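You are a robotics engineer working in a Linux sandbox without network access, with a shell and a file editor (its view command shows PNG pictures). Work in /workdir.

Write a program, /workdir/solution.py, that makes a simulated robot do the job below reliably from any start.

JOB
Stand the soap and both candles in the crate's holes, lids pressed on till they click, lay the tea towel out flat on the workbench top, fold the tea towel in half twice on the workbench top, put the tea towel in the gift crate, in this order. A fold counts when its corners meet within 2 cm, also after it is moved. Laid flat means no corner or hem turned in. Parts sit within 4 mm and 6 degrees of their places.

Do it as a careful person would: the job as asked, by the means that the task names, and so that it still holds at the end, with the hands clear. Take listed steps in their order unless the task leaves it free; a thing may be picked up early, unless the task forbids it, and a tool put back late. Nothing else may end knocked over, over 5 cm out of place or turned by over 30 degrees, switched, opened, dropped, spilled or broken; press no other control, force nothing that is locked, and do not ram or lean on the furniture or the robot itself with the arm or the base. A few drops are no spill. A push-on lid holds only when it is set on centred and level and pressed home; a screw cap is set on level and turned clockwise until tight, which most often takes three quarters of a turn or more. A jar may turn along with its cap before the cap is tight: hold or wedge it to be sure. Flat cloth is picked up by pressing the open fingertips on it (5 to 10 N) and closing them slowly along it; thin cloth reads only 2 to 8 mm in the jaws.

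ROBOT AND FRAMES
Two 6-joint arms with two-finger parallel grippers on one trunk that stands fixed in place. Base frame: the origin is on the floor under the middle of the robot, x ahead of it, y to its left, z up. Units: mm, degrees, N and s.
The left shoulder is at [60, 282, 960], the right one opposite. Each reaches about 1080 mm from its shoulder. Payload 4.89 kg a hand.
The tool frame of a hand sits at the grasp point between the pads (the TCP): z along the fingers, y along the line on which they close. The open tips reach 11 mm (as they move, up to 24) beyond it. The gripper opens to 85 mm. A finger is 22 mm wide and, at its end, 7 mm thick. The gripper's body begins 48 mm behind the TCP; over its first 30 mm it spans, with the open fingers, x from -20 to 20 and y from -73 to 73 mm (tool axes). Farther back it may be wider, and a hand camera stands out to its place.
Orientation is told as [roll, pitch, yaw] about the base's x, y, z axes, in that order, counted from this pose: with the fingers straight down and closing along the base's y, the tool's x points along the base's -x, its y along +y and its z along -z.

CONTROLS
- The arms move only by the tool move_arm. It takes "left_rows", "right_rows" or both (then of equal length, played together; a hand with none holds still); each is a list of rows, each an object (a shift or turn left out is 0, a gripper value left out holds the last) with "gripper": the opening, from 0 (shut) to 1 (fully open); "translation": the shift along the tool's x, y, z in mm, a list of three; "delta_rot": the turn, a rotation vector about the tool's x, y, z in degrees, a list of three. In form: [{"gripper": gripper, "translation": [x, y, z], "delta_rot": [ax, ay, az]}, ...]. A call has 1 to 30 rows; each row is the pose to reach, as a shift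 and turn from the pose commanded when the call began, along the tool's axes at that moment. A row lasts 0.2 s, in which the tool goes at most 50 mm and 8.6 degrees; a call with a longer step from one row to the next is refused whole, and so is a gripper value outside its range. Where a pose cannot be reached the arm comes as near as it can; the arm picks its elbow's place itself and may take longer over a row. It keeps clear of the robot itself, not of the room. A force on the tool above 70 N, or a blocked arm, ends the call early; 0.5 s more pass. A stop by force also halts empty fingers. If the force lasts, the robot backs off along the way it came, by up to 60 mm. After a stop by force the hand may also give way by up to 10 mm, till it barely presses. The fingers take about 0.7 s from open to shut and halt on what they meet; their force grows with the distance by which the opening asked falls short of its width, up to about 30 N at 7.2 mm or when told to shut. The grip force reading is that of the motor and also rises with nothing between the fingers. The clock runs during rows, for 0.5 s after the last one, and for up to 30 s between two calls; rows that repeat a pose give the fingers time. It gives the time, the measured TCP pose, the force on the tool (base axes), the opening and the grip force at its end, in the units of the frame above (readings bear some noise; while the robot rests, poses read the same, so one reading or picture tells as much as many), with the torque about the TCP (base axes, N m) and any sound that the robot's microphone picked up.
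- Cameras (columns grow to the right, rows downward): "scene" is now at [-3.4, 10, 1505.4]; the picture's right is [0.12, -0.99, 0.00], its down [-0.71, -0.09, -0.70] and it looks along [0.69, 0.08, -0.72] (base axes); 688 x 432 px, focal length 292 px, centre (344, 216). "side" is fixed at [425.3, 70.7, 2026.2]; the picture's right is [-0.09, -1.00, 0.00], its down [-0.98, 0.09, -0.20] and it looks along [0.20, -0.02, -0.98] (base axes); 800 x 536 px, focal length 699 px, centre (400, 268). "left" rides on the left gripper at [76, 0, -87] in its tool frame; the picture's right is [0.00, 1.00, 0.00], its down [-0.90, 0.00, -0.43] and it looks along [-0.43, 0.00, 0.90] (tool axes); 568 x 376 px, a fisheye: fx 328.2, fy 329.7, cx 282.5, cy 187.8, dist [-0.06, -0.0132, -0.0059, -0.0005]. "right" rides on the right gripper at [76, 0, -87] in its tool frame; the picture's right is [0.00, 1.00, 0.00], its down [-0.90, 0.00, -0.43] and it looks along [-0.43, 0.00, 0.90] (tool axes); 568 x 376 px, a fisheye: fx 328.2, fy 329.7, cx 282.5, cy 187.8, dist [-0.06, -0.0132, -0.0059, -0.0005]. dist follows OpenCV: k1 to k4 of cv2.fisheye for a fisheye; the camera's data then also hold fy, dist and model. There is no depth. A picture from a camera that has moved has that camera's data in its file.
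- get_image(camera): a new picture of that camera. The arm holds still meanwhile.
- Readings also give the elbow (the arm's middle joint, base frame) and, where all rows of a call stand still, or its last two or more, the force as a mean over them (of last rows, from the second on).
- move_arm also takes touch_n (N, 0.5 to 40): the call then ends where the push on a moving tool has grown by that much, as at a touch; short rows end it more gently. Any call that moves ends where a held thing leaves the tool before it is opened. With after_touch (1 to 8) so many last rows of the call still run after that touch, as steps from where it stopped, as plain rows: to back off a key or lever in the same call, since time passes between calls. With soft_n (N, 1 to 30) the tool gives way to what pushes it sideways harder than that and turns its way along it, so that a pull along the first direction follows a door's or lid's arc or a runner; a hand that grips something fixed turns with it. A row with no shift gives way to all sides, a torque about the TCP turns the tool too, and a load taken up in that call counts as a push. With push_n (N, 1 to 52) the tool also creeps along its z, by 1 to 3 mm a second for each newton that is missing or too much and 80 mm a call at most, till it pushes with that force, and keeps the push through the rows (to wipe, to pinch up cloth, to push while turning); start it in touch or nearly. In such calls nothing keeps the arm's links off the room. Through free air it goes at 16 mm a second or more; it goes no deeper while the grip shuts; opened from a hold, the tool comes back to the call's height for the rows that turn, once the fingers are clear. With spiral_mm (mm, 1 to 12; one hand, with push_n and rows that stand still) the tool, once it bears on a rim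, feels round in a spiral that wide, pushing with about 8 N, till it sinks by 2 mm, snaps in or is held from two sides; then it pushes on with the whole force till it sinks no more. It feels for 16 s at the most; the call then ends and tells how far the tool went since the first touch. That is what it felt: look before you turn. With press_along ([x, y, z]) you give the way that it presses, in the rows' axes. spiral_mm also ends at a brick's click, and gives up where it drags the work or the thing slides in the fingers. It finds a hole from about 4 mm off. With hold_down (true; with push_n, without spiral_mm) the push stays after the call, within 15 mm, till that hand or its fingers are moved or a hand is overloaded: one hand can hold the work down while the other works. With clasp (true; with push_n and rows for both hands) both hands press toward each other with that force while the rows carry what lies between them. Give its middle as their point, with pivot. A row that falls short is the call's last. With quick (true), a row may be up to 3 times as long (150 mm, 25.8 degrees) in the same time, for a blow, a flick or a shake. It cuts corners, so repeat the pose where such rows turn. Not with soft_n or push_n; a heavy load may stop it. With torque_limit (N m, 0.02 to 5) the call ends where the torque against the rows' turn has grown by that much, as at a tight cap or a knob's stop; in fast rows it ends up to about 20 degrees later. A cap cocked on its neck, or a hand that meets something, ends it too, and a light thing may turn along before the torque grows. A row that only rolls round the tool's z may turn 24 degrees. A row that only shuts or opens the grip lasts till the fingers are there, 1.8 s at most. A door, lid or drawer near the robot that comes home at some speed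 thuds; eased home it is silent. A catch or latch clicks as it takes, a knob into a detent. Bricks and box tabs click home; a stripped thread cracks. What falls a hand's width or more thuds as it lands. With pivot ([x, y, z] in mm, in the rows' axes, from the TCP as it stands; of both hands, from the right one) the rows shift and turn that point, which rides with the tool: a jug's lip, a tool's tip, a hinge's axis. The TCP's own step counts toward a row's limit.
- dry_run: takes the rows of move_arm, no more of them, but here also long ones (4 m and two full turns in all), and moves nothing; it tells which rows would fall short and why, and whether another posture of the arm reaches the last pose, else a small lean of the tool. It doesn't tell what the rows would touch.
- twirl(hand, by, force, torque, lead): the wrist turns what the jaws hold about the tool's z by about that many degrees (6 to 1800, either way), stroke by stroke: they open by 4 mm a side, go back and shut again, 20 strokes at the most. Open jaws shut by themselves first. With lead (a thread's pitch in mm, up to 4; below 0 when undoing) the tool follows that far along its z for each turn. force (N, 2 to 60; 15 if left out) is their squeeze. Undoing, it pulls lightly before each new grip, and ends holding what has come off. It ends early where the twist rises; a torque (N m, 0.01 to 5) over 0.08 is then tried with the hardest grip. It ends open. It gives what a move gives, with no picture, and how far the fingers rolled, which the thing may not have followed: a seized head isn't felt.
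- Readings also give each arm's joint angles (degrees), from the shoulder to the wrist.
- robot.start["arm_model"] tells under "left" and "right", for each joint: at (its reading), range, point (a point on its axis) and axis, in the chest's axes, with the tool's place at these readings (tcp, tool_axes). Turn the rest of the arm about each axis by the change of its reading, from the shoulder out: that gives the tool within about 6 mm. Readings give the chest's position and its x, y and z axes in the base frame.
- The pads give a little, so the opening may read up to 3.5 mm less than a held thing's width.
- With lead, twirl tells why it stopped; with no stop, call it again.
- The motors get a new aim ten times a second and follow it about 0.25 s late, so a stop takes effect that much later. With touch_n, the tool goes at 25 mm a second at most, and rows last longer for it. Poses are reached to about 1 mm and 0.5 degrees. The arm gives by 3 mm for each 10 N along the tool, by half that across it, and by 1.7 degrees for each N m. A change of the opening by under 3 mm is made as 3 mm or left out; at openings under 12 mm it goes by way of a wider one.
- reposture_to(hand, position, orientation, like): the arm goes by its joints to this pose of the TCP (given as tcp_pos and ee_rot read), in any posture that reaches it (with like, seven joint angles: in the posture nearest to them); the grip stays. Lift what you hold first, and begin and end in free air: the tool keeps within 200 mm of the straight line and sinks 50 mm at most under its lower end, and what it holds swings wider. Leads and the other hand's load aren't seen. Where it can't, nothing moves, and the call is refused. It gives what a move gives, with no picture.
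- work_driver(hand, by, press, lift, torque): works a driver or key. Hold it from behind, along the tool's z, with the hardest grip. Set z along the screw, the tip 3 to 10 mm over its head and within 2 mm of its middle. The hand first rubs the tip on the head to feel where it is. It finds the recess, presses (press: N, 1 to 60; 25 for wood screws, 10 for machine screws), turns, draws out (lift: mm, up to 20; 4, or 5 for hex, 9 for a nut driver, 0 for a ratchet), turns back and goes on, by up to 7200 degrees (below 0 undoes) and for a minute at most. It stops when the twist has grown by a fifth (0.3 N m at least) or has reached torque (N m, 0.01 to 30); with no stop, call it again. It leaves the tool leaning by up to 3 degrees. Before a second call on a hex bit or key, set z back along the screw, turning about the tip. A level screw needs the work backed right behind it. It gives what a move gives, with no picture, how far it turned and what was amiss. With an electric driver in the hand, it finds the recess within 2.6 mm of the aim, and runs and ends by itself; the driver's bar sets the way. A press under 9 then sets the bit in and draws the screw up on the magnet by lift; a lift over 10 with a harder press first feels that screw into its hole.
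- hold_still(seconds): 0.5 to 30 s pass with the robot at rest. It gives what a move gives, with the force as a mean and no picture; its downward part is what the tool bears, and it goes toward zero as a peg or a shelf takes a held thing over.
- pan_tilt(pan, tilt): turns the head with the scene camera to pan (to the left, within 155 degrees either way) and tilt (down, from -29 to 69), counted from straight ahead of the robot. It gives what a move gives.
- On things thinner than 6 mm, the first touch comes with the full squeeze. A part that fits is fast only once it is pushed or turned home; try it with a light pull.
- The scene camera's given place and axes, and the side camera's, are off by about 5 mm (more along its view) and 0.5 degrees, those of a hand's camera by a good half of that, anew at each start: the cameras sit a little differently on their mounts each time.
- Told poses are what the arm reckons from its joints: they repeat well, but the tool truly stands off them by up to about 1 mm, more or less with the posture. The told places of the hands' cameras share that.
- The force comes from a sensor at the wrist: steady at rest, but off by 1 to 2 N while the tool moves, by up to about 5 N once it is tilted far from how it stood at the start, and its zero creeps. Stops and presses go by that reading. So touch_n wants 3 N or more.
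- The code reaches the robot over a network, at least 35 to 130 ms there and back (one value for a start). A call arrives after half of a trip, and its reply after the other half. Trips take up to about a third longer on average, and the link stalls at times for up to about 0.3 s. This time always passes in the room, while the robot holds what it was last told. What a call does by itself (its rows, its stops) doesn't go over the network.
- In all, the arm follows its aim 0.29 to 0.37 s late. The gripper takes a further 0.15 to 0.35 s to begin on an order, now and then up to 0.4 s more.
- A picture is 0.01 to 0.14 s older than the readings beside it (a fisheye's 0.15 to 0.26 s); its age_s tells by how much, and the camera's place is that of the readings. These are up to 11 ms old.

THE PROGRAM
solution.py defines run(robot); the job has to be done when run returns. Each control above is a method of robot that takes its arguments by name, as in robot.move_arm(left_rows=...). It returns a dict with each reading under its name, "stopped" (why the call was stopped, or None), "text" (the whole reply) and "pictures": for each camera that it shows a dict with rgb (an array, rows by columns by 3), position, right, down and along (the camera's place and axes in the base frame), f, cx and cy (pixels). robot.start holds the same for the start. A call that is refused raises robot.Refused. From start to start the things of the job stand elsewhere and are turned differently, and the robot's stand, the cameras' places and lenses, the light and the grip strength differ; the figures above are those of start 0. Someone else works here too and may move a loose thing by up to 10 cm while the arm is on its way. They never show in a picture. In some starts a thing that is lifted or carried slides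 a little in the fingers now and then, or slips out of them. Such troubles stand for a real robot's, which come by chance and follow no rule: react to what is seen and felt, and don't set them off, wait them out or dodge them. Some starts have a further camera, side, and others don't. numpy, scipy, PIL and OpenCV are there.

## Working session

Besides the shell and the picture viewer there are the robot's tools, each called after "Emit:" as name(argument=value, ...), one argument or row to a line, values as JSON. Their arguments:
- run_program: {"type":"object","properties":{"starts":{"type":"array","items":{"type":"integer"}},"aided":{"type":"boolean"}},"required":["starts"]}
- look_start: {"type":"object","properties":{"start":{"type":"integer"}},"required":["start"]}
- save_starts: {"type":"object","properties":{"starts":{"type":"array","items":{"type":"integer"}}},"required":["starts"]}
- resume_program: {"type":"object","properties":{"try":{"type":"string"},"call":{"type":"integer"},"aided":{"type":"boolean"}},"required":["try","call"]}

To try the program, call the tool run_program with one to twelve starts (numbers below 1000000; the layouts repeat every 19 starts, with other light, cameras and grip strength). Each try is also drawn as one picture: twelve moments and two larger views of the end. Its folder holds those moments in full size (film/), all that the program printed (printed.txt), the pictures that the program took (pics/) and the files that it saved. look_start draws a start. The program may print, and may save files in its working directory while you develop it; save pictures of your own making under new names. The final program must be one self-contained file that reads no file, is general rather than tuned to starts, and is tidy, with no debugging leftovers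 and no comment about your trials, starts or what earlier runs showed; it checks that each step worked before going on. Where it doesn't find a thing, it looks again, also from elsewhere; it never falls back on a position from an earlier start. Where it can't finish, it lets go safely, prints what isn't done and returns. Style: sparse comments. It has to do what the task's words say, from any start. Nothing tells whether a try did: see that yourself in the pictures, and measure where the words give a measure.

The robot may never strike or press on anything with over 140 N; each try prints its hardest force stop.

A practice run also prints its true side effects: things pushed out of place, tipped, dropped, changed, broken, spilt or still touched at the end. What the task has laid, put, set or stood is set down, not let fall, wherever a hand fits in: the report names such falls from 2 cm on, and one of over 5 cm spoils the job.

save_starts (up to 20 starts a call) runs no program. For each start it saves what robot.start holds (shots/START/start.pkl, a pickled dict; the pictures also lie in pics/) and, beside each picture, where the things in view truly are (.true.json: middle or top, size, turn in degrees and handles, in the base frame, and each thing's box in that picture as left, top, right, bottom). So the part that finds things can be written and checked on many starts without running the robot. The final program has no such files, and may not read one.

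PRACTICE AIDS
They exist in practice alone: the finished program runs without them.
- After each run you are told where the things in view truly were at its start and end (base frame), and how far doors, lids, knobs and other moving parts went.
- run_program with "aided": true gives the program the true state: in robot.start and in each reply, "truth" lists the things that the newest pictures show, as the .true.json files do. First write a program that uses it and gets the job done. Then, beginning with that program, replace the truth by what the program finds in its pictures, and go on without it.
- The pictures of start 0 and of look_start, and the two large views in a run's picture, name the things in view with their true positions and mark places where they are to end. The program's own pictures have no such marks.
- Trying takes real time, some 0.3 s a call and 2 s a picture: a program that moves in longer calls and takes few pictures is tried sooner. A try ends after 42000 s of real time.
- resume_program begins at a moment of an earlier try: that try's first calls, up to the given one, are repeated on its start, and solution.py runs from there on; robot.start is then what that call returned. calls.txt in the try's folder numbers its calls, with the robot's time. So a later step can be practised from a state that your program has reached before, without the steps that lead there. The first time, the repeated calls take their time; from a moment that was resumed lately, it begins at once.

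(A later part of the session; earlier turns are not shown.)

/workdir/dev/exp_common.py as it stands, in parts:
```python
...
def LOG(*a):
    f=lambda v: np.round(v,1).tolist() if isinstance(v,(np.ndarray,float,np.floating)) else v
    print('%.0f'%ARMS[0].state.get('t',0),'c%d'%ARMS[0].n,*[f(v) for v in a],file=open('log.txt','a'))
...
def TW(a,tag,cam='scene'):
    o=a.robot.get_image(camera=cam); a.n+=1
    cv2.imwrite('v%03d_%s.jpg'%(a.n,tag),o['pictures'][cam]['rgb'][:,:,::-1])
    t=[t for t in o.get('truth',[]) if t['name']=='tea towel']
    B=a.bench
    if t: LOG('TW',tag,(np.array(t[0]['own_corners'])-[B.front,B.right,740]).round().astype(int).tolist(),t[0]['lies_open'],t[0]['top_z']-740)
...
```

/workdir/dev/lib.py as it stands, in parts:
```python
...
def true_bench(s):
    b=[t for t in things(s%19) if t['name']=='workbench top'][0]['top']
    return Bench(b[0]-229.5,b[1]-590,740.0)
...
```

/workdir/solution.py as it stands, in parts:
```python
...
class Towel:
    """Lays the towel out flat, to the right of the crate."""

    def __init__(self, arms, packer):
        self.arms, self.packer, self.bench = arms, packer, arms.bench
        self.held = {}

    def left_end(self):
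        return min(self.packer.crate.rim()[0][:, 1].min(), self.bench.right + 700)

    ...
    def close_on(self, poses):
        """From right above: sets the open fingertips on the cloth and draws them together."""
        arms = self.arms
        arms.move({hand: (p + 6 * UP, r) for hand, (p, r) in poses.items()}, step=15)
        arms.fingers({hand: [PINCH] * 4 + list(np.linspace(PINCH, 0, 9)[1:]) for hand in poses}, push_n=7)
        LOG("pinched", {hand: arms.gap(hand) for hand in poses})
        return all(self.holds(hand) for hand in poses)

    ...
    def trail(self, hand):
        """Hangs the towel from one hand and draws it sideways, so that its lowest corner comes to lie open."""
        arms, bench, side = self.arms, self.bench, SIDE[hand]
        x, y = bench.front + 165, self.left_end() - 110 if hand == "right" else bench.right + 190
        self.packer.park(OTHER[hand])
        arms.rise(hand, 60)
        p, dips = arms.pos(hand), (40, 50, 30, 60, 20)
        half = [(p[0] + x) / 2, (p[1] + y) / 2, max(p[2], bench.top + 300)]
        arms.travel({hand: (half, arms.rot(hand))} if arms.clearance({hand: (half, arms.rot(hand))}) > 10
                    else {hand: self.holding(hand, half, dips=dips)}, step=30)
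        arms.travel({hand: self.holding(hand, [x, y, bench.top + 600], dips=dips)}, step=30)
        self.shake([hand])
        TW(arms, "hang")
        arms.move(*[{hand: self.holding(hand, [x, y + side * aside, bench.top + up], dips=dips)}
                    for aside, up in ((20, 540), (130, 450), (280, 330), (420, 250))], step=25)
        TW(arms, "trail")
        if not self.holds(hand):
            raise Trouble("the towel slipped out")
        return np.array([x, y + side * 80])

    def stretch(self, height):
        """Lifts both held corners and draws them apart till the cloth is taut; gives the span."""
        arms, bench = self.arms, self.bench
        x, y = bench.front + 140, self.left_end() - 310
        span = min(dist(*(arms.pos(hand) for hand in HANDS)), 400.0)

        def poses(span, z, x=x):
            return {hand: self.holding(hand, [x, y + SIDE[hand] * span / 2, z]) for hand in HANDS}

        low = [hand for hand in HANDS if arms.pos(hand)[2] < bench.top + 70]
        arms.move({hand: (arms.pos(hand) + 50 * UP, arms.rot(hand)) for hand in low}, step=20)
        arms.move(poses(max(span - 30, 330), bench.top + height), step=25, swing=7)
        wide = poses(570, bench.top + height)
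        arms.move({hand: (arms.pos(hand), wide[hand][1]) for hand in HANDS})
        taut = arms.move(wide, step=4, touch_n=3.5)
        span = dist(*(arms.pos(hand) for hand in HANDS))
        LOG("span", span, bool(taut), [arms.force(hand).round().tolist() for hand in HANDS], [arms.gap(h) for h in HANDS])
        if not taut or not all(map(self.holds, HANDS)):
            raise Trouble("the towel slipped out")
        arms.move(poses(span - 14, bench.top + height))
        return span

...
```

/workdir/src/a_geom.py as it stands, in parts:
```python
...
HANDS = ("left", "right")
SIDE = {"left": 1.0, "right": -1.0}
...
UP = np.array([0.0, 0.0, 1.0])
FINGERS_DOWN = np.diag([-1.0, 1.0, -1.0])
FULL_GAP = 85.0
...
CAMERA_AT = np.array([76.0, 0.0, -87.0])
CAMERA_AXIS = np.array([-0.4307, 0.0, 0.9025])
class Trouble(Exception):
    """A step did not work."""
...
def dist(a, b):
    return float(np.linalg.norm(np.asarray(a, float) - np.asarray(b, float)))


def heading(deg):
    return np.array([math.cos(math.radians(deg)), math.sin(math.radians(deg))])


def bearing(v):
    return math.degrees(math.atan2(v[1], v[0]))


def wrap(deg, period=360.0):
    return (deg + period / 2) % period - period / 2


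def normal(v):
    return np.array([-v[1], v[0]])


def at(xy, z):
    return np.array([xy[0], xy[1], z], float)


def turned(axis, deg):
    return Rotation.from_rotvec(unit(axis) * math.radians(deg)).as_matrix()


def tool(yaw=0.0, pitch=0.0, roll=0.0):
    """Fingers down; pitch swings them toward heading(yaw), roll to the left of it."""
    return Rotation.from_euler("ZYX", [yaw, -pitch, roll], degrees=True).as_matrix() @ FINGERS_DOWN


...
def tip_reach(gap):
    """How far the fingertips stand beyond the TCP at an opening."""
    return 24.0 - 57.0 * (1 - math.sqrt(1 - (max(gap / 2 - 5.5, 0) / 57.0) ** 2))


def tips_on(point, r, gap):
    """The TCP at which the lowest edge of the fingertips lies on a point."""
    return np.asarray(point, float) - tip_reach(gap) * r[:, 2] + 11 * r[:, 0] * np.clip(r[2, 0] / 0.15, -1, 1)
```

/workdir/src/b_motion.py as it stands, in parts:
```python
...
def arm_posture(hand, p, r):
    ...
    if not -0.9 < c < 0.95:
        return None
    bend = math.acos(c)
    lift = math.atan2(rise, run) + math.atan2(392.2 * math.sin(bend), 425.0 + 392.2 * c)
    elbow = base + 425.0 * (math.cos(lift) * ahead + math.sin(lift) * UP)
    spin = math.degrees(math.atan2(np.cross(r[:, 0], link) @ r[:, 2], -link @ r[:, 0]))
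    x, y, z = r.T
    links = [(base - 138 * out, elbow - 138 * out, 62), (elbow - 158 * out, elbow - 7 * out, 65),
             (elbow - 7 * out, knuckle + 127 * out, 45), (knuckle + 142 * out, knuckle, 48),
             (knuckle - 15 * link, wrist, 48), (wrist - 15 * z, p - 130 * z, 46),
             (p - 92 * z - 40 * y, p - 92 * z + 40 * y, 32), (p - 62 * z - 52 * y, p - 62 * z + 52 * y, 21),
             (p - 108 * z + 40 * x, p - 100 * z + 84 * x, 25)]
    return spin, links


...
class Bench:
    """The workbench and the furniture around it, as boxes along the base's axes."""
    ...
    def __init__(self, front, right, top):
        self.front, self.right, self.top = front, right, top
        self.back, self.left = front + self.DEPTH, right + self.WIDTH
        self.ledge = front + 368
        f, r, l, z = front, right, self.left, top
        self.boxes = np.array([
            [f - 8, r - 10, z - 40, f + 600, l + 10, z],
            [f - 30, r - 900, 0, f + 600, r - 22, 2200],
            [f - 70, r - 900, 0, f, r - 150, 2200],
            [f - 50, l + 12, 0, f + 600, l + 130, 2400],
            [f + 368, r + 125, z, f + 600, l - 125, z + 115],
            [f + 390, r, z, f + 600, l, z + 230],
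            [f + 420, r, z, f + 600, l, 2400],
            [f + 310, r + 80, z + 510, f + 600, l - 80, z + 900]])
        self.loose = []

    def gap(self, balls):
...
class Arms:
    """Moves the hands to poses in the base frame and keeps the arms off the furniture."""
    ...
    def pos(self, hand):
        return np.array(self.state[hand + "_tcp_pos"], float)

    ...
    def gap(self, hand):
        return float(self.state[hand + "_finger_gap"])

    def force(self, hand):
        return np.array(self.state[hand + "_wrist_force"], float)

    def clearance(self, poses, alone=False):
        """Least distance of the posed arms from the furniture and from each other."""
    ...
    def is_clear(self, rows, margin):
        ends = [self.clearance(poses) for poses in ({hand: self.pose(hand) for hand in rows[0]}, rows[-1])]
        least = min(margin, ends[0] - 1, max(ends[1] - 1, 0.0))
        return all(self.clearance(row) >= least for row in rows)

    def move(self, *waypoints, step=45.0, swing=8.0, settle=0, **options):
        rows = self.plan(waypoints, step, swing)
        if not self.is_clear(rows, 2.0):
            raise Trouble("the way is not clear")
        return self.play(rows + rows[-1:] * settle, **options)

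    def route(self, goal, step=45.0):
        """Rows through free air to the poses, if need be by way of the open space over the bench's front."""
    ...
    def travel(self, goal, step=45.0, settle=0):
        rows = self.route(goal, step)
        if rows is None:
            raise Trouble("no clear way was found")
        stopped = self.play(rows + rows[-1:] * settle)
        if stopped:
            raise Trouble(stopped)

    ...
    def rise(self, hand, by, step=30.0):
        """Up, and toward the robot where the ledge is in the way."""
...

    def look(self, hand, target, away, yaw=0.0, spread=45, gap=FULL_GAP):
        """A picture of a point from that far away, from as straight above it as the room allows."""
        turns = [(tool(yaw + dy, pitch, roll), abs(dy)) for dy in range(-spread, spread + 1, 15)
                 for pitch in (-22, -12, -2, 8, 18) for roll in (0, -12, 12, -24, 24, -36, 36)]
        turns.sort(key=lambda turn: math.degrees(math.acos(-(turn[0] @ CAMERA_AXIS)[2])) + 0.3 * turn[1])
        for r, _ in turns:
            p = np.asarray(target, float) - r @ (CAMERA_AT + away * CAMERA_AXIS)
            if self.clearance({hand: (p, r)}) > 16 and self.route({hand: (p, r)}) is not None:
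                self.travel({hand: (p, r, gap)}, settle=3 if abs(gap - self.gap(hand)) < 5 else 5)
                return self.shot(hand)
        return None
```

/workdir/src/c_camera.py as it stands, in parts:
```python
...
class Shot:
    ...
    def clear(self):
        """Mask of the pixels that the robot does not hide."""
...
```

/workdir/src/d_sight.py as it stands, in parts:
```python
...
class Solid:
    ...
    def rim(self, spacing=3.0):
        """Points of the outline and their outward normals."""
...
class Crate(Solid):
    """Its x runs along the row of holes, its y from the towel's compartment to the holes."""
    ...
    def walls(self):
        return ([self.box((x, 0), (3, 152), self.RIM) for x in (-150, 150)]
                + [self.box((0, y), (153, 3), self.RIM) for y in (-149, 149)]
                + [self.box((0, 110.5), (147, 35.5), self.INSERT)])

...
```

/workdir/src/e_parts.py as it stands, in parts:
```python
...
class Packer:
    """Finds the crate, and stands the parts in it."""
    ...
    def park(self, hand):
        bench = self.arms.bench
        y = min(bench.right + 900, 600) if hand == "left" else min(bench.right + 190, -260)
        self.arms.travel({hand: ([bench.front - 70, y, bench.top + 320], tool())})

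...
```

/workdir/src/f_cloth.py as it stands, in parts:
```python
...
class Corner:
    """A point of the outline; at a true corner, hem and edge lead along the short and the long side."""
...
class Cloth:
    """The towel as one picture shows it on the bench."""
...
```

View /workdir/viz/m.png

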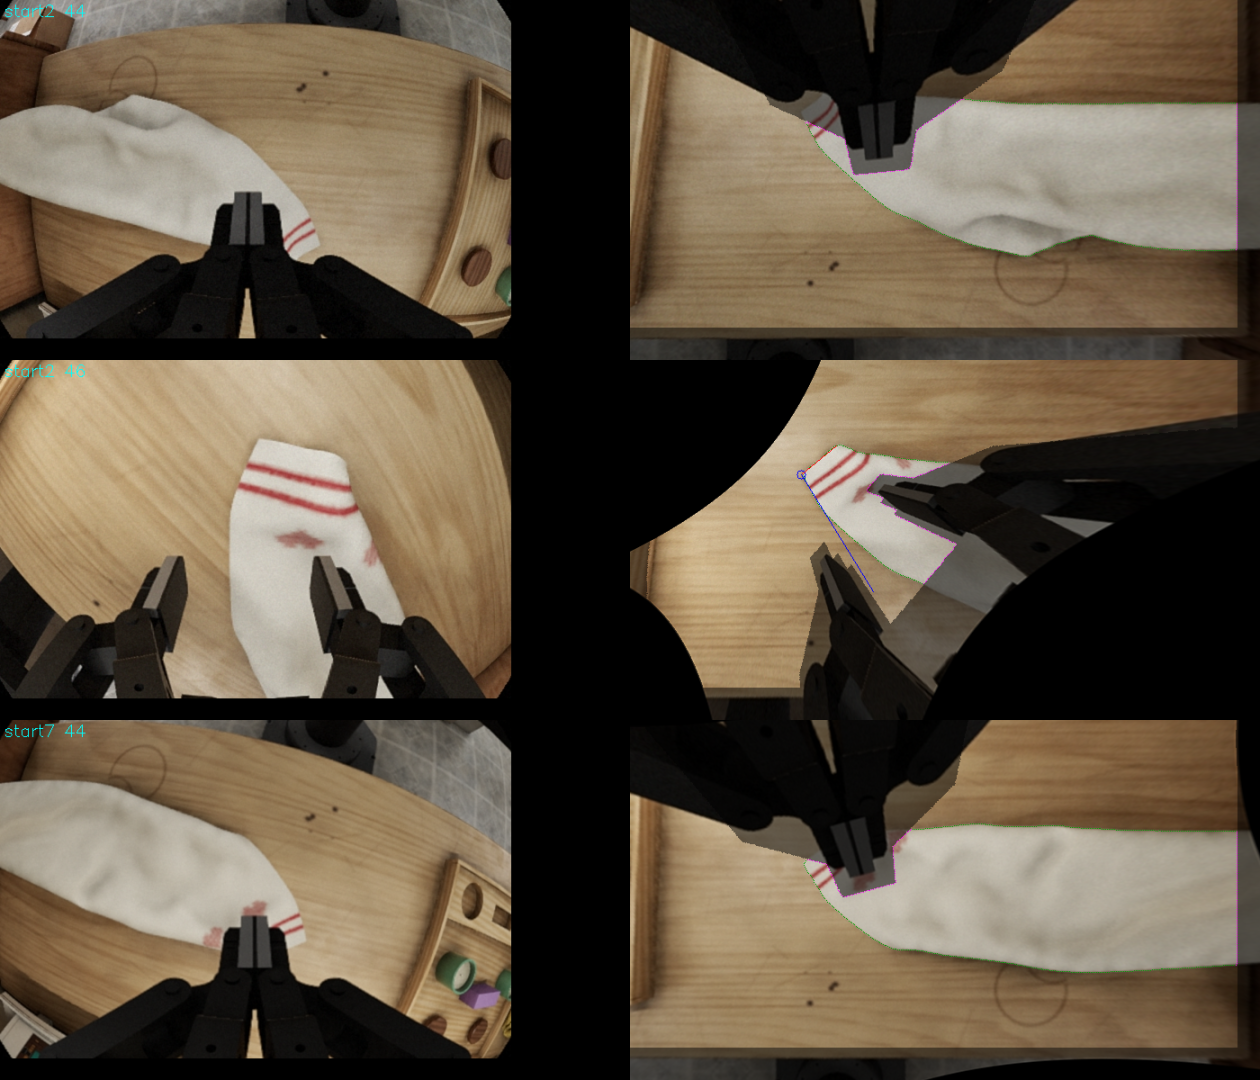

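View /workdir/viz/n.png

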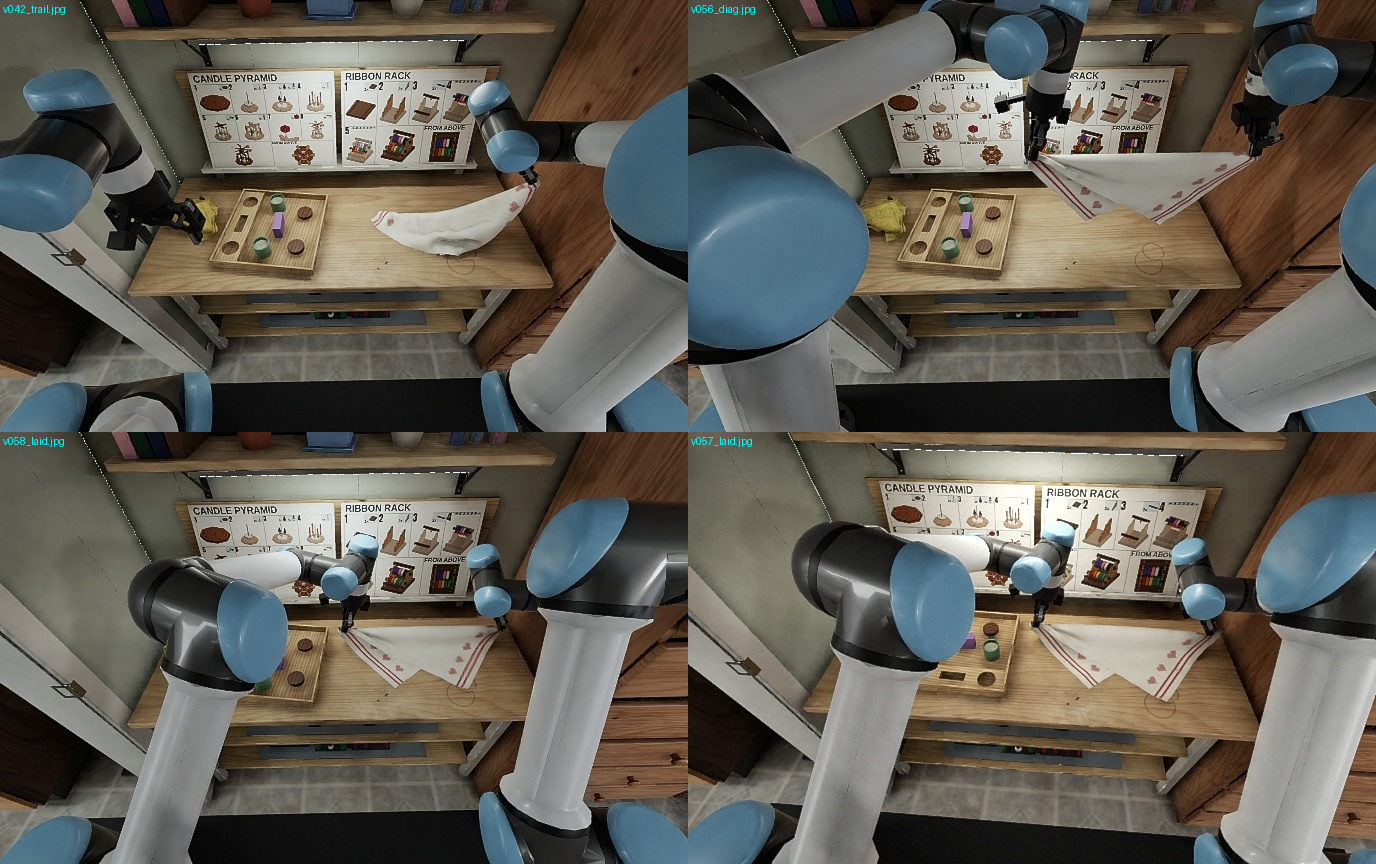

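```bash
cd /workdir && python3 - <<'E'
import re
s=open('src/b_motion.py').read()
s=s.replace("(knuckle + 142 * out, knuckle, 48),","(knuckle + 148 * out, knuckle, 50),")
s=s.replace("[f - 30, r - 900, 0, f + 600, r - 22, 2200],\n            [f - 70, r - 900, 0, f, r - 150, 2200],","[f - 42, r - 900, 0, f + 600, r - 22, 2200],\n            [f - 80, r - 900, 0, f, r - 130, 2200],")
old=s[s.index("    def look(self"):]
new='''    def look(self, hand, target, away, yaw=0.0, spread=45, gap=FULL_GAP):
        """A picture of a point from that far away, from as straight above it as the room allows."""
        sight = turned([0, 1, 0], 15 if gap < 40 else 0) @ CAMERA_AXIS
        turns = [(tool(yaw + dy, pitch, roll), abs(dy)) for dy in range(-spread, spread + 1, 15)
                 for pitch in (-22, -11, -2, 8, 18, 28) for roll in (0, -12, 12, -24, 24, -36, 36)]
        turns.sort(key=lambda turn: math.degrees(math.acos(-(turn[0] @ sight)[2])) + 0.3 * turn[1])
        for r, _ in turns:
            p = np.asarray(target, float) - r @ (CAMERA_AT + away * sight)
            if self.clearance({hand: (p, r)}) > 16 and self.route({hand: (p, r)}) is not None:
                self.travel({hand: (p, r, gap)}, settle=3 if abs(gap - self.gap(hand)) < 5 else 5)
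                return self.shot(hand)
        return None


'''
s=s.replace(old,new)
open('src/b_motion.py','w').write(s)
E
cat > src/g_towel.py <<'E'
# ---------------------------------------------------------------- handling the towel

PINCH = 55.0
INSET = 38.0


class Hold:
    """A pinch on the cloth: the hand's turn from the corner's inward way, and its lean as it pinched."""

    def __init__(self, corner, turn, pitch):
        self.corner, self.turn, self.pitch = corner, turn, pitch


class ClothHands:
    """Pinches up the towel, carries it and sets it down."""

    def __init__(self, arms, packer):
        self.arms, self.packer, self.bench = arms, packer, arms.bench
        self.held = {}

    def left_end(self):
        return min(self.packer.crate.rim()[0][:, 1].min(), self.bench.right + 680)

    def see(self, hand, xy, away, yaw=0.0, spread=45):
        shot = self.arms.look(hand, at(xy, self.bench.top), away, yaw, spread, gap=0.0)
        cloth = None if shot is None else Cloth(shot, self.bench)
        return cloth if cloth is not None and cloth.found else None

    def check_holds(self):
        if any(self.arms.gap(hand) < 1.0 for hand in self.held):
            raise Trouble("the towel slipped out")

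    def pinch_pose(self, hand, corner, turns, inset=INSET, beside=None):
        """The most upright pose that pinches a corner, with both fingertips on the bench."""
        xy, inward = corner.tip + inset * corner.inward, bearing(corner.inward)
        options = sorted((abs(wrap(turn, 180)) + 0.25 * abs(wrap(turn - wrap(turn, 180))) + 0.7 * abs(pitch), turn, pitch)
                         for turn in turns for pitch in (0, 10, -10, 20, -20, 30, -30, 40, -40))
        for _, turn, pitch in options:
            r = tool(inward + turn, pitch)
            p = tips_on(at(xy, self.bench.top + 3), r, PINCH)
            if (min(self.arms.clearance({**(beside or {}), hand: (p + lift * UP, r)}) for lift in (-6, 60)) > 9
                    and self.arms.route({hand: (p + 60 * UP, r)}) is not None):
                return p, r, Hold(corner, turn, pitch)
        return None

    def close_on(self, poses):
        """From right above: sets the open fingertips on the cloth and draws them together."""
        arms = self.arms
        arms.move({hand: (p + 6 * UP, r) for hand, (p, r, _) in poses.items()}, step=15)
        arms.fingers({hand: [PINCH] * 4 + list(np.linspace(PINCH, 0, 9)[1:]) for hand in poses}, push_n=7)
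        LOG("pinched", {hand: arms.gap(hand) for hand in poses})
        self.held.update({hand: hold for hand, (_, _, hold) in poses.items()})
        self.check_holds()

    def take(self, hand, corner, widest=45):
        """Pinches up a corner, after a closer look at it; tells whether there is room for that."""
        arms = self.arms
        turns = [turn + flip for turn in range(-widest, widest + 1, 15) for flip in (0, 180)]
        for _ in range(3):
            pose = self.pinch_pose(hand, corner, turns)
            if pose is None:
                LOG("no pose", corner.tip, corner.inward)
                return False
            p, r, hold = pose
            arms.travel({hand: (p + 60 * UP, r, PINCH)}, settle=3)
            cloth = Cloth(arms.shot(hand), self.bench)
            near = [c for c in cloth.corners if c.true and dist(c.tip, corner.tip) < 40 and c.inward @ corner.inward > 0.5]
            LOG("take", hand, corner.tip - [self.bench.front, self.bench.right], corner.true, hold.turn, hold.pitch, [(c.tip - corner.tip).round().tolist() for c in near])
            if not near:
                if not cloth.found or not cloth.covers([corner.tip + 16 * corner.inward])[0]:
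                    raise Trouble("the towel is not where it was")
                break
            exact = dist(near[0].tip, corner.tip) < 4 and near[0].inward @ corner.inward > 0.97
            corner = hold.corner = near[0]
            if exact:
                break
        self.close_on({hand: pose})
        return True

    def holding(self, hand, p, inward, dip, beside):
        """A pose at p that points the held cloth inward and dips it, as nearly as the room allows."""
        options = sorted((abs(d - dip) + 0.7 * lean + 1.3 * abs(twist), d, lean, twist) for d in range(-10, 61, 10)
                         for lean in (0, 15, 30, 45, 60) for twist in (0, -25, 25, -50, 50))
        for margin in (20, 8):
            for _, d, lean, twist in options:
                r = turned([0, -1, 0], lean) @ turned(at(normal(heading(inward)), 0), d) @ tool(
                    inward + twist + self.held[hand].turn)
                if self.arms.clearance({**beside, hand: (p, r)}, alone=len(self.held) > 1) > margin:
                    return p, r
        raise Trouble("there is no room to hold the towel")

    def carry(self, stages, step=25.0, **options):
        """Takes the holding hands through stages, each a dict of hand: (position, inward, dip)."""
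        waypoints = []
        for stage in stages:
            waypoints.append({})
            for hand in sorted(stage, reverse=True):
                p, inward, dip = stage[hand]
                waypoints[-1][hand] = self.holding(hand, np.asarray(p, float), inward, dip, waypoints[-1])
        stopped = self.arms.move(*waypoints, step=step, swing=7, **options)
        self.check_holds()
        return stopped

    def both(self, x, y, height, span, skew=0.0, dip=10):
        return {hand: ([x, y + SIDE[hand] * span / 2, self.bench.top + height], -SIDE[hand] * (90 - skew), dip)
                for hand in HANDS}

    def shake(self, times):
        poses = {hand: self.arms.pose(hand) for hand in self.held}
        rows = [{hand: (p + lift * UP, r) for hand, (p, r) in poses.items()} for lift in [40, -40] * times + [0] * 5]
        if self.arms.is_clear(rows, 4.0):
            self.arms.play(rows, quick=True)
        self.check_holds()

    def put_down(self, *hands):
        """Lowers the fingertips to the bench, lets go and rises."""
        arms = self.arms
        for hand in hands:
            p, r = arms.pose(hand)
            low = tips_on(at(p + tip_reach(0) * r[:, 2], self.bench.top + 12), r, 0.0)
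            rows = arms.route({hand: (low, r)}, 25.0) if arms.clearance({hand: (low, r)}) > 4 else None
            if p[2] > low[2] + 5 and arms.gap(hand) > 1.0 and rows is not None:
                arms.play(rows)
        self.let_go(*hands)

    def let_go(self, *hands):
        self.arms.fingers({hand: [15.0, 30.0, 45.0, 45.0] for hand in hands})
        for hand in hands:
            self.held.pop(hand, None)
            self.arms.rise(hand, 70, 20)


class Spreader(ClothHands):
    """Lays the towel out flat, to the right of the crate."""

    def trail(self):
        """Hangs the towel from the right hand and draws it sideways, so that its lowest corner comes to lie open."""
        arms, bench = self.arms, self.bench
        x, y = bench.front + 150, self.left_end() - 110
        arms.rise("right", 50, 20)
        p = arms.pos("right")
        self.carry([{"right": ([(p[0] + x) / 2, max((p[1] + y) / 2, bench.right + 250), bench.top + 260], 90, 30)},
                    {"right": ([x, y, bench.top + 590], 90, 40)}], step=30)
        self.shake(3)
        TW(arms, "hang")
        self.carry([{"right": ([x, y - aside, bench.top + up], 90, 40)}
                    for aside, up in ((20, 535), (130, 450), (280, 330), (410, 240))])
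        return np.array([x + 40, y - 50])

    def stretch(self, height):
        """Lifts both held corners and draws them apart till the cloth is taut; gives the span."""
        arms, bench = self.arms, self.bench
        x, y = bench.front + 140, self.left_end() - 300
        span = np.clip(dist(*(arms.pos(hand) for hand in HANDS)), 360, 400) - 30
        for hand in HANDS:
            if arms.pos(hand)[2] < bench.top + 60:
                arms.rise(hand, 40, 20)
        self.carry([self.both(x, y, height, span)])
        taut = self.carry([self.both(x, y, height, 550)], step=4, touch_n=3.5)
        span = dist(*(arms.pos(hand) for hand in HANDS))
        LOG("span", span, bool(taut), [arms.force(hand).round().tolist() for hand in HANDS], [arms.gap(h) for h in HANDS])
        if not taut:
            raise Trouble("the towel slipped out")
        self.carry([self.both(x, y, height, span - 12)])
        self.shake(2)
        return span

    def take_diagonal(self, cloth):
        """Gets a hand on each of two opposite corners, if it finds a true corner to begin with."""
        self.packer.park("left")
        corners = sorted((c for c in cloth.corners if c.true), key=lambda c: -min(c.hem_run, c.edge_run, 60))
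        ends = [cloth.end_toward(heading(way)) for way in (90, 135, 180, 45, -135)]
        if not any(self.take("right", corner, 90) for corner in corners + ends):
            raise Trouble("the towel cannot be reached")
        end = self.trail()
        TW(self.arms, "trail")
        if not self.held["right"].corner.true:
            self.put_down("right")
            return False
        cloth = self.see("left", end, 330)
        if cloth is None or not self.take("left", cloth.end_toward(heading(90)), 60):
            raise Trouble("the towel's end was not found")
        return True

    def change_corner(self, span):
        """Lays the doubled towel down, and moves one hand on to the corner of its upper half."""
        front, y = self.bench.front, self.left_end() - 300
        self.carry([self.both(front + x, y, height, span - 14)
                    for x, height in ((30, 330), (40, 260), (140, 170), (290, 80))], step=22)
        TW(self.arms, "laid")
        corner = self.held["right"].corner
        hand = "left" if normal(corner.inward) @ corner.edge > 0 else "right"
        self.put_down(hand)
        apex = np.array([front + 100, y + SIDE[hand] * 110])
        cloth = self.see(hand, apex + [30, 0], 300)
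        corners = [c for c in (cloth.corners if cloth else []) if dist(c.tip, apex) < 100 and c.inward[0] > 0.3]
        LOG("apex", hand, [((c.tip - apex).round().tolist(), c.true) for c in corners])
        if not corners or not self.take(hand, min(corners, key=lambda c: dist(c.tip, apex) - 60 * c.true)):
            raise Trouble("the towel's corner was not found")

    def lay(self, span):
        """Draws the hanging towel toward the robot and down onto the bench."""
        arms, front, y = self.arms, self.bench.front, self.left_end() - 280
        self.carry([self.both(front + 335, y, 335, span - 12)], settle=4)
        TW(arms, "before")
        self.carry([self.both(front + x, y, height, span - 8, skew, dip) for x, height, skew, dip in (
            (325, 295, 10, 10), (200, 185, 30, 10), (100, 80, 45, 10), (55, 40, 45, 0), (42, 29, 45, 0))], step=18)
        TW(arms, "down")
        arms.fingers({hand: [0.0] * 3 + list(np.linspace(0, PINCH, 7)[1:]) for hand in HANDS}, push_n=3)
        self.held.clear()
        for hand in HANDS:
            arms.rise(hand, 70, 20)
        TW(arms, "flat")

    def survey(self):
        self.packer.park("left")
        return self.see("right", [self.bench.front + 165, self.left_end() - 300], 450, spread=15)

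    def attempt(self, cloth):
        if not self.take_diagonal(cloth):
            return
        span = self.stretch(360)
        TW(self.arms, "diag")
        if span > 480:
            self.change_corner(span)
            span = self.stretch(360)
        LOG("HELD", {h: (v.turn, v.pitch) for h, v in self.held.items()}, span)
        if not 400 < span < 480:
            raise Trouble("the hands are not on a long edge")
        self.lay(span)
E
cat > dev/fake.py <<'E'
from lib import *
import builtins
g=Arms.play.__globals__
g['LOG']=lambda *a:None; g['TW']=lambda *a:None
class FR:
    start={}
    class Refused(Exception): pass
class FA(Arms):
    def __init__(s,B):
        super().__init__(FR); s.bench=B; s.state={'stopped':None}; s.least=1e9; s.rows=0; s.taut=None
        for h in HANDS: s.put(h,np.array([B.front-70,SIDE[h]*330,1060.]),tool()); s.state[h+'_finger_gap']=85; s.state[h+'_wrist_force']=[0,0,0]
    def put(s,h,p,r):
        s.state[h+'_tcp_pos']=np.array(p); s.state[h+'_ee_rot']=Rotation.from_matrix(r@FINGERS_DOWN.T).as_euler('xyz',degrees=True)
    def play(s,rows,**o):
        for row in rows:
            s.least=min(s.least,s.clearance(row)); s.rows+=1
            for h,(p,r,*gp) in row.items():
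                s.put(h,p,r)
                if gp: s.state[h+'_finger_gap']=gp[0]
            if 'touch_n' in o and s.taut and len(row)==2 and dist(s.pos('left'),s.pos('right'))>s.taut[0]: s.taut.pop(0); return 'touch'
    def fingers(s,gaps,**o):
        for h,v in gaps.items(): s.state[h+'_finger_gap']=max(v[-1],2.4)
    def call(s,*a,**k): return s.state
    def shot(s,c): return 'shot'
def benches():
    return sorted({(round(true_bench(s).front),round(true_bench(s).right)) for s in range(19)})
def world(f,r):
    B=Bench(f,r,740.); a=FA(B); P=Packer(a); P.crate=Crate((f+210,r+640+153),90); B.loose=P.crate.walls(); return B,a,P
def corner(B,x,y,inw,left=True):
    e,h=heading(inw+45),heading(inw-45)
    return Corner(np.array([B.front+x,B.right+y],float),heading(inw),*( (h,e) if left else (e,h)),(80,80))
class FC:
    found=True
    def __init__(s,cs): s.corners=cs
    def covers(s,xy): return [True]
    def end_toward(s,w): return max(s.corners,key=lambda c:c.tip@w)
E
cat > dev/f1.py <<'E'
from fake import *
import traceback,time
print(benches())
rng=np.random.default_rng(0)
for f,r in benches():
  for k,(x,y,inw) in enumerate(((40,104,0),(112,40,10),(128,45,-10),(60,150,-20))):
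    B,a,P=world(f,r); T=Spreader(a,P); left=k%2==0
    c0=corner(B,x,y,inw,left); a.taut=[515,446]
    seq=[FC([corner(B,220,490,-90+rng.uniform(-35,35))]),FC([corner(B,100,450 if left else 230,rng.uniform(-20,20))])]
    g['Cloth']=lambda *a,**k:FC([])
    def see(hand,xy,away,yaw=0,spread=45):
        assert a.look(hand,at(xy,740),away,yaw,spread,gap=0), 'no look'
        return seq.pop(0)
    T.see=see; t=time.time()
    try:
        P.park('right'); T.attempt(FC([c0])); res='ok'
        seq.append(None); T.survey()
    except Exception as e:
        res=str(e)+' @'+' '.join('%s:%d'%(q.name,q.lineno) for q in traceback.extract_tb(e.__traceback__)[1:-1])
    print(f,r,k,res,'least %.0f rows %d  %.1fs'%(a.least,a.rows,time.time()-t)) if res!='ok' or k==0 else 0
E
python3 dev/f1.py
```

```text
[(418, -580), (418, -530), (418, -480), (418, -430), (418, -380), (468, -530), (468, -480), (468, -380), (518, -480), (518, -380), (568, -530), (568, -480)]
418 -580 0 ok least 18 rows 317  0.7s
418 -530 0 the way is not clear @attempt:1530 lay:1506 carry:1400 least 9 rows 258  0.6s
418 -530 1 the way is not clear @attempt:1520 take_diagonal:1475 trail:1442 carry:1400 least 9 rows 20  0.1s
418 -530 2 the way is not clear @attempt:1530 lay:1506 carry:1400 least 8 rows 260  0.8s
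418 -530 3 the way is not clear @attempt:1530 lay:1506 carry:1400 least 20 rows 258  0.7s
418 -480 0 the way is not clear @attempt:1530 lay:1506 carry:1400 least 17 rows 256  0.7s
418 -480 1 the way is not clear @attempt:1525 change_corner:1488 carry:1400 least 20 rows 156  0.6s
418 -480 2 the way is not clear @attempt:1525 change_corner:1488 carry:1400 least 14 rows 161  0.6s
418 -480 3 the way is not clear @attempt:1530 lay:1506 carry:1400 least 13 rows 259  0.7s
418 -430 0 the way is not clear @attempt:1520 take_diagonal:1475 trail:1442 carry:1400 least 19 rows 23  0.1s
418 -430 1 the way is not clear @attempt:1525 change_corner:1488 carry:1400 least 5 rows 153  1.0s
418 -430 2 the way is not clear @attempt:1525 change_corner:1488 carry:1400 least 5 rows 162  0.9s
418 -430 3 the way is not clear @attempt:1525 change_corner:1488 carry:1400 least 17 rows 156  0.4s
418 -380 0 the way is not clear @attempt:1520 take_diagonal:1475 trail:1442 carry:1400 least 30 rows 24  0.1s
418 -380 1 the towel cannot be reached @attempt:1520 least 41 rows 7  8.7s
418 -380 2 the towel cannot be reached @attempt:1520 least 41 rows 7  2.3s
418 -380 3 the way is not clear @attempt:1530 lay:1506 carry:1400 least 10 rows 262  0.9s
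468 -530 0 the way is not clear @attempt:1530 lay:1506 carry:1400 least 20 rows 258  0.7s
468 -530 1 the way is not clear @attempt:1530 lay:1506 carry:1400 least 5 rows 255  0.9s
468 -530 2 the way is not clear @attempt:1530 lay:1506 carry:1400 least 4 rows 265  0.7s
468 -530 3 the way is not clear @attempt:1530 lay:1506 carry:1400 least 20 rows 262  0.6s
468 -480 0 the way is not clear @attempt:1530 lay:1506 carry:1400 least 15 rows 263  0.7s
468 -480 1 the way is not clear @attempt:1520 take_diagonal:1475 trail:1442 carry:1400 least 14 rows 21  0.2s
468 -480 2 the way is not clear @attempt:1525 change_corner:1488 carry:1400 least 14 rows 153  0.6s
468 -480 3 the way is not clear @attempt:1530 lay:1506 carry:1400 least 11 rows 262  0.7s
468 -380 0 the way is not clear @attempt:1520 take_diagonal:1475 trail:1442 carry:1400 least 34 rows 24  0.1s
468 -380 1 the towel cannot be reached @attempt:1520 least 41 rows 7  8.7s
468 -380 2 the towel cannot be reached @attempt:1520 least 41 rows 7  2.2s
468 -380 3 the way is not clear @attempt:1530 lay:1506 carry:1400 least 10 rows 270  0.7s
518 -480 0 the way is not clear @attempt:1530 lay:1506 carry:1400 least 13 rows 262  0.7s
518 -480 1 the way is not clear @attempt:1520 take_diagonal:1475 trail:1442 carry:1400 least 13 rows 21  0.2s
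518 -480 2 the way is not clear @attempt:1525 change_corner:1488 carry:1400 least 14 rows 159  0.5s
518 -480 3 the way is not clear @attempt:1530 lay:1506 carry:1400 least 10 rows 262  0.7s
518 -380 0 the way is not clear @attempt:1520 take_diagonal:1475 trail:1442 carry:1400 least 34 rows 24  0.1s
518 -380 1 the towel cannot be reached @attempt:1520 least 41 rows 7  8.5s
518 -380 2 the towel cannot be reached @attempt:1520 least 41 rows 7  2.1s
518 -380 3 the way is not clear @attempt:1530 lay:1506 carry:1400 least 20 rows 262  0.7s
568 -530 0 ok least 8 rows 318  0.7s
568 -480 0 the way is not clear @attempt:1530 lay:1506 carry:1400 least 12 rows 263  0.7s
568 -480 1 the way is not clear @attempt:1520 take_diagonal:1475 trail:1442 carry:1400 least 10 rows 21  0.1s
568 -480 2 the way is not clear @attempt:1525 change_corner:1488 carry:1400 least 13 rows 161  0.5s
568 -480 3 the way is not clear @attempt:1530 lay:1506 carry:1400 least 20 rows 259  0.6s
```

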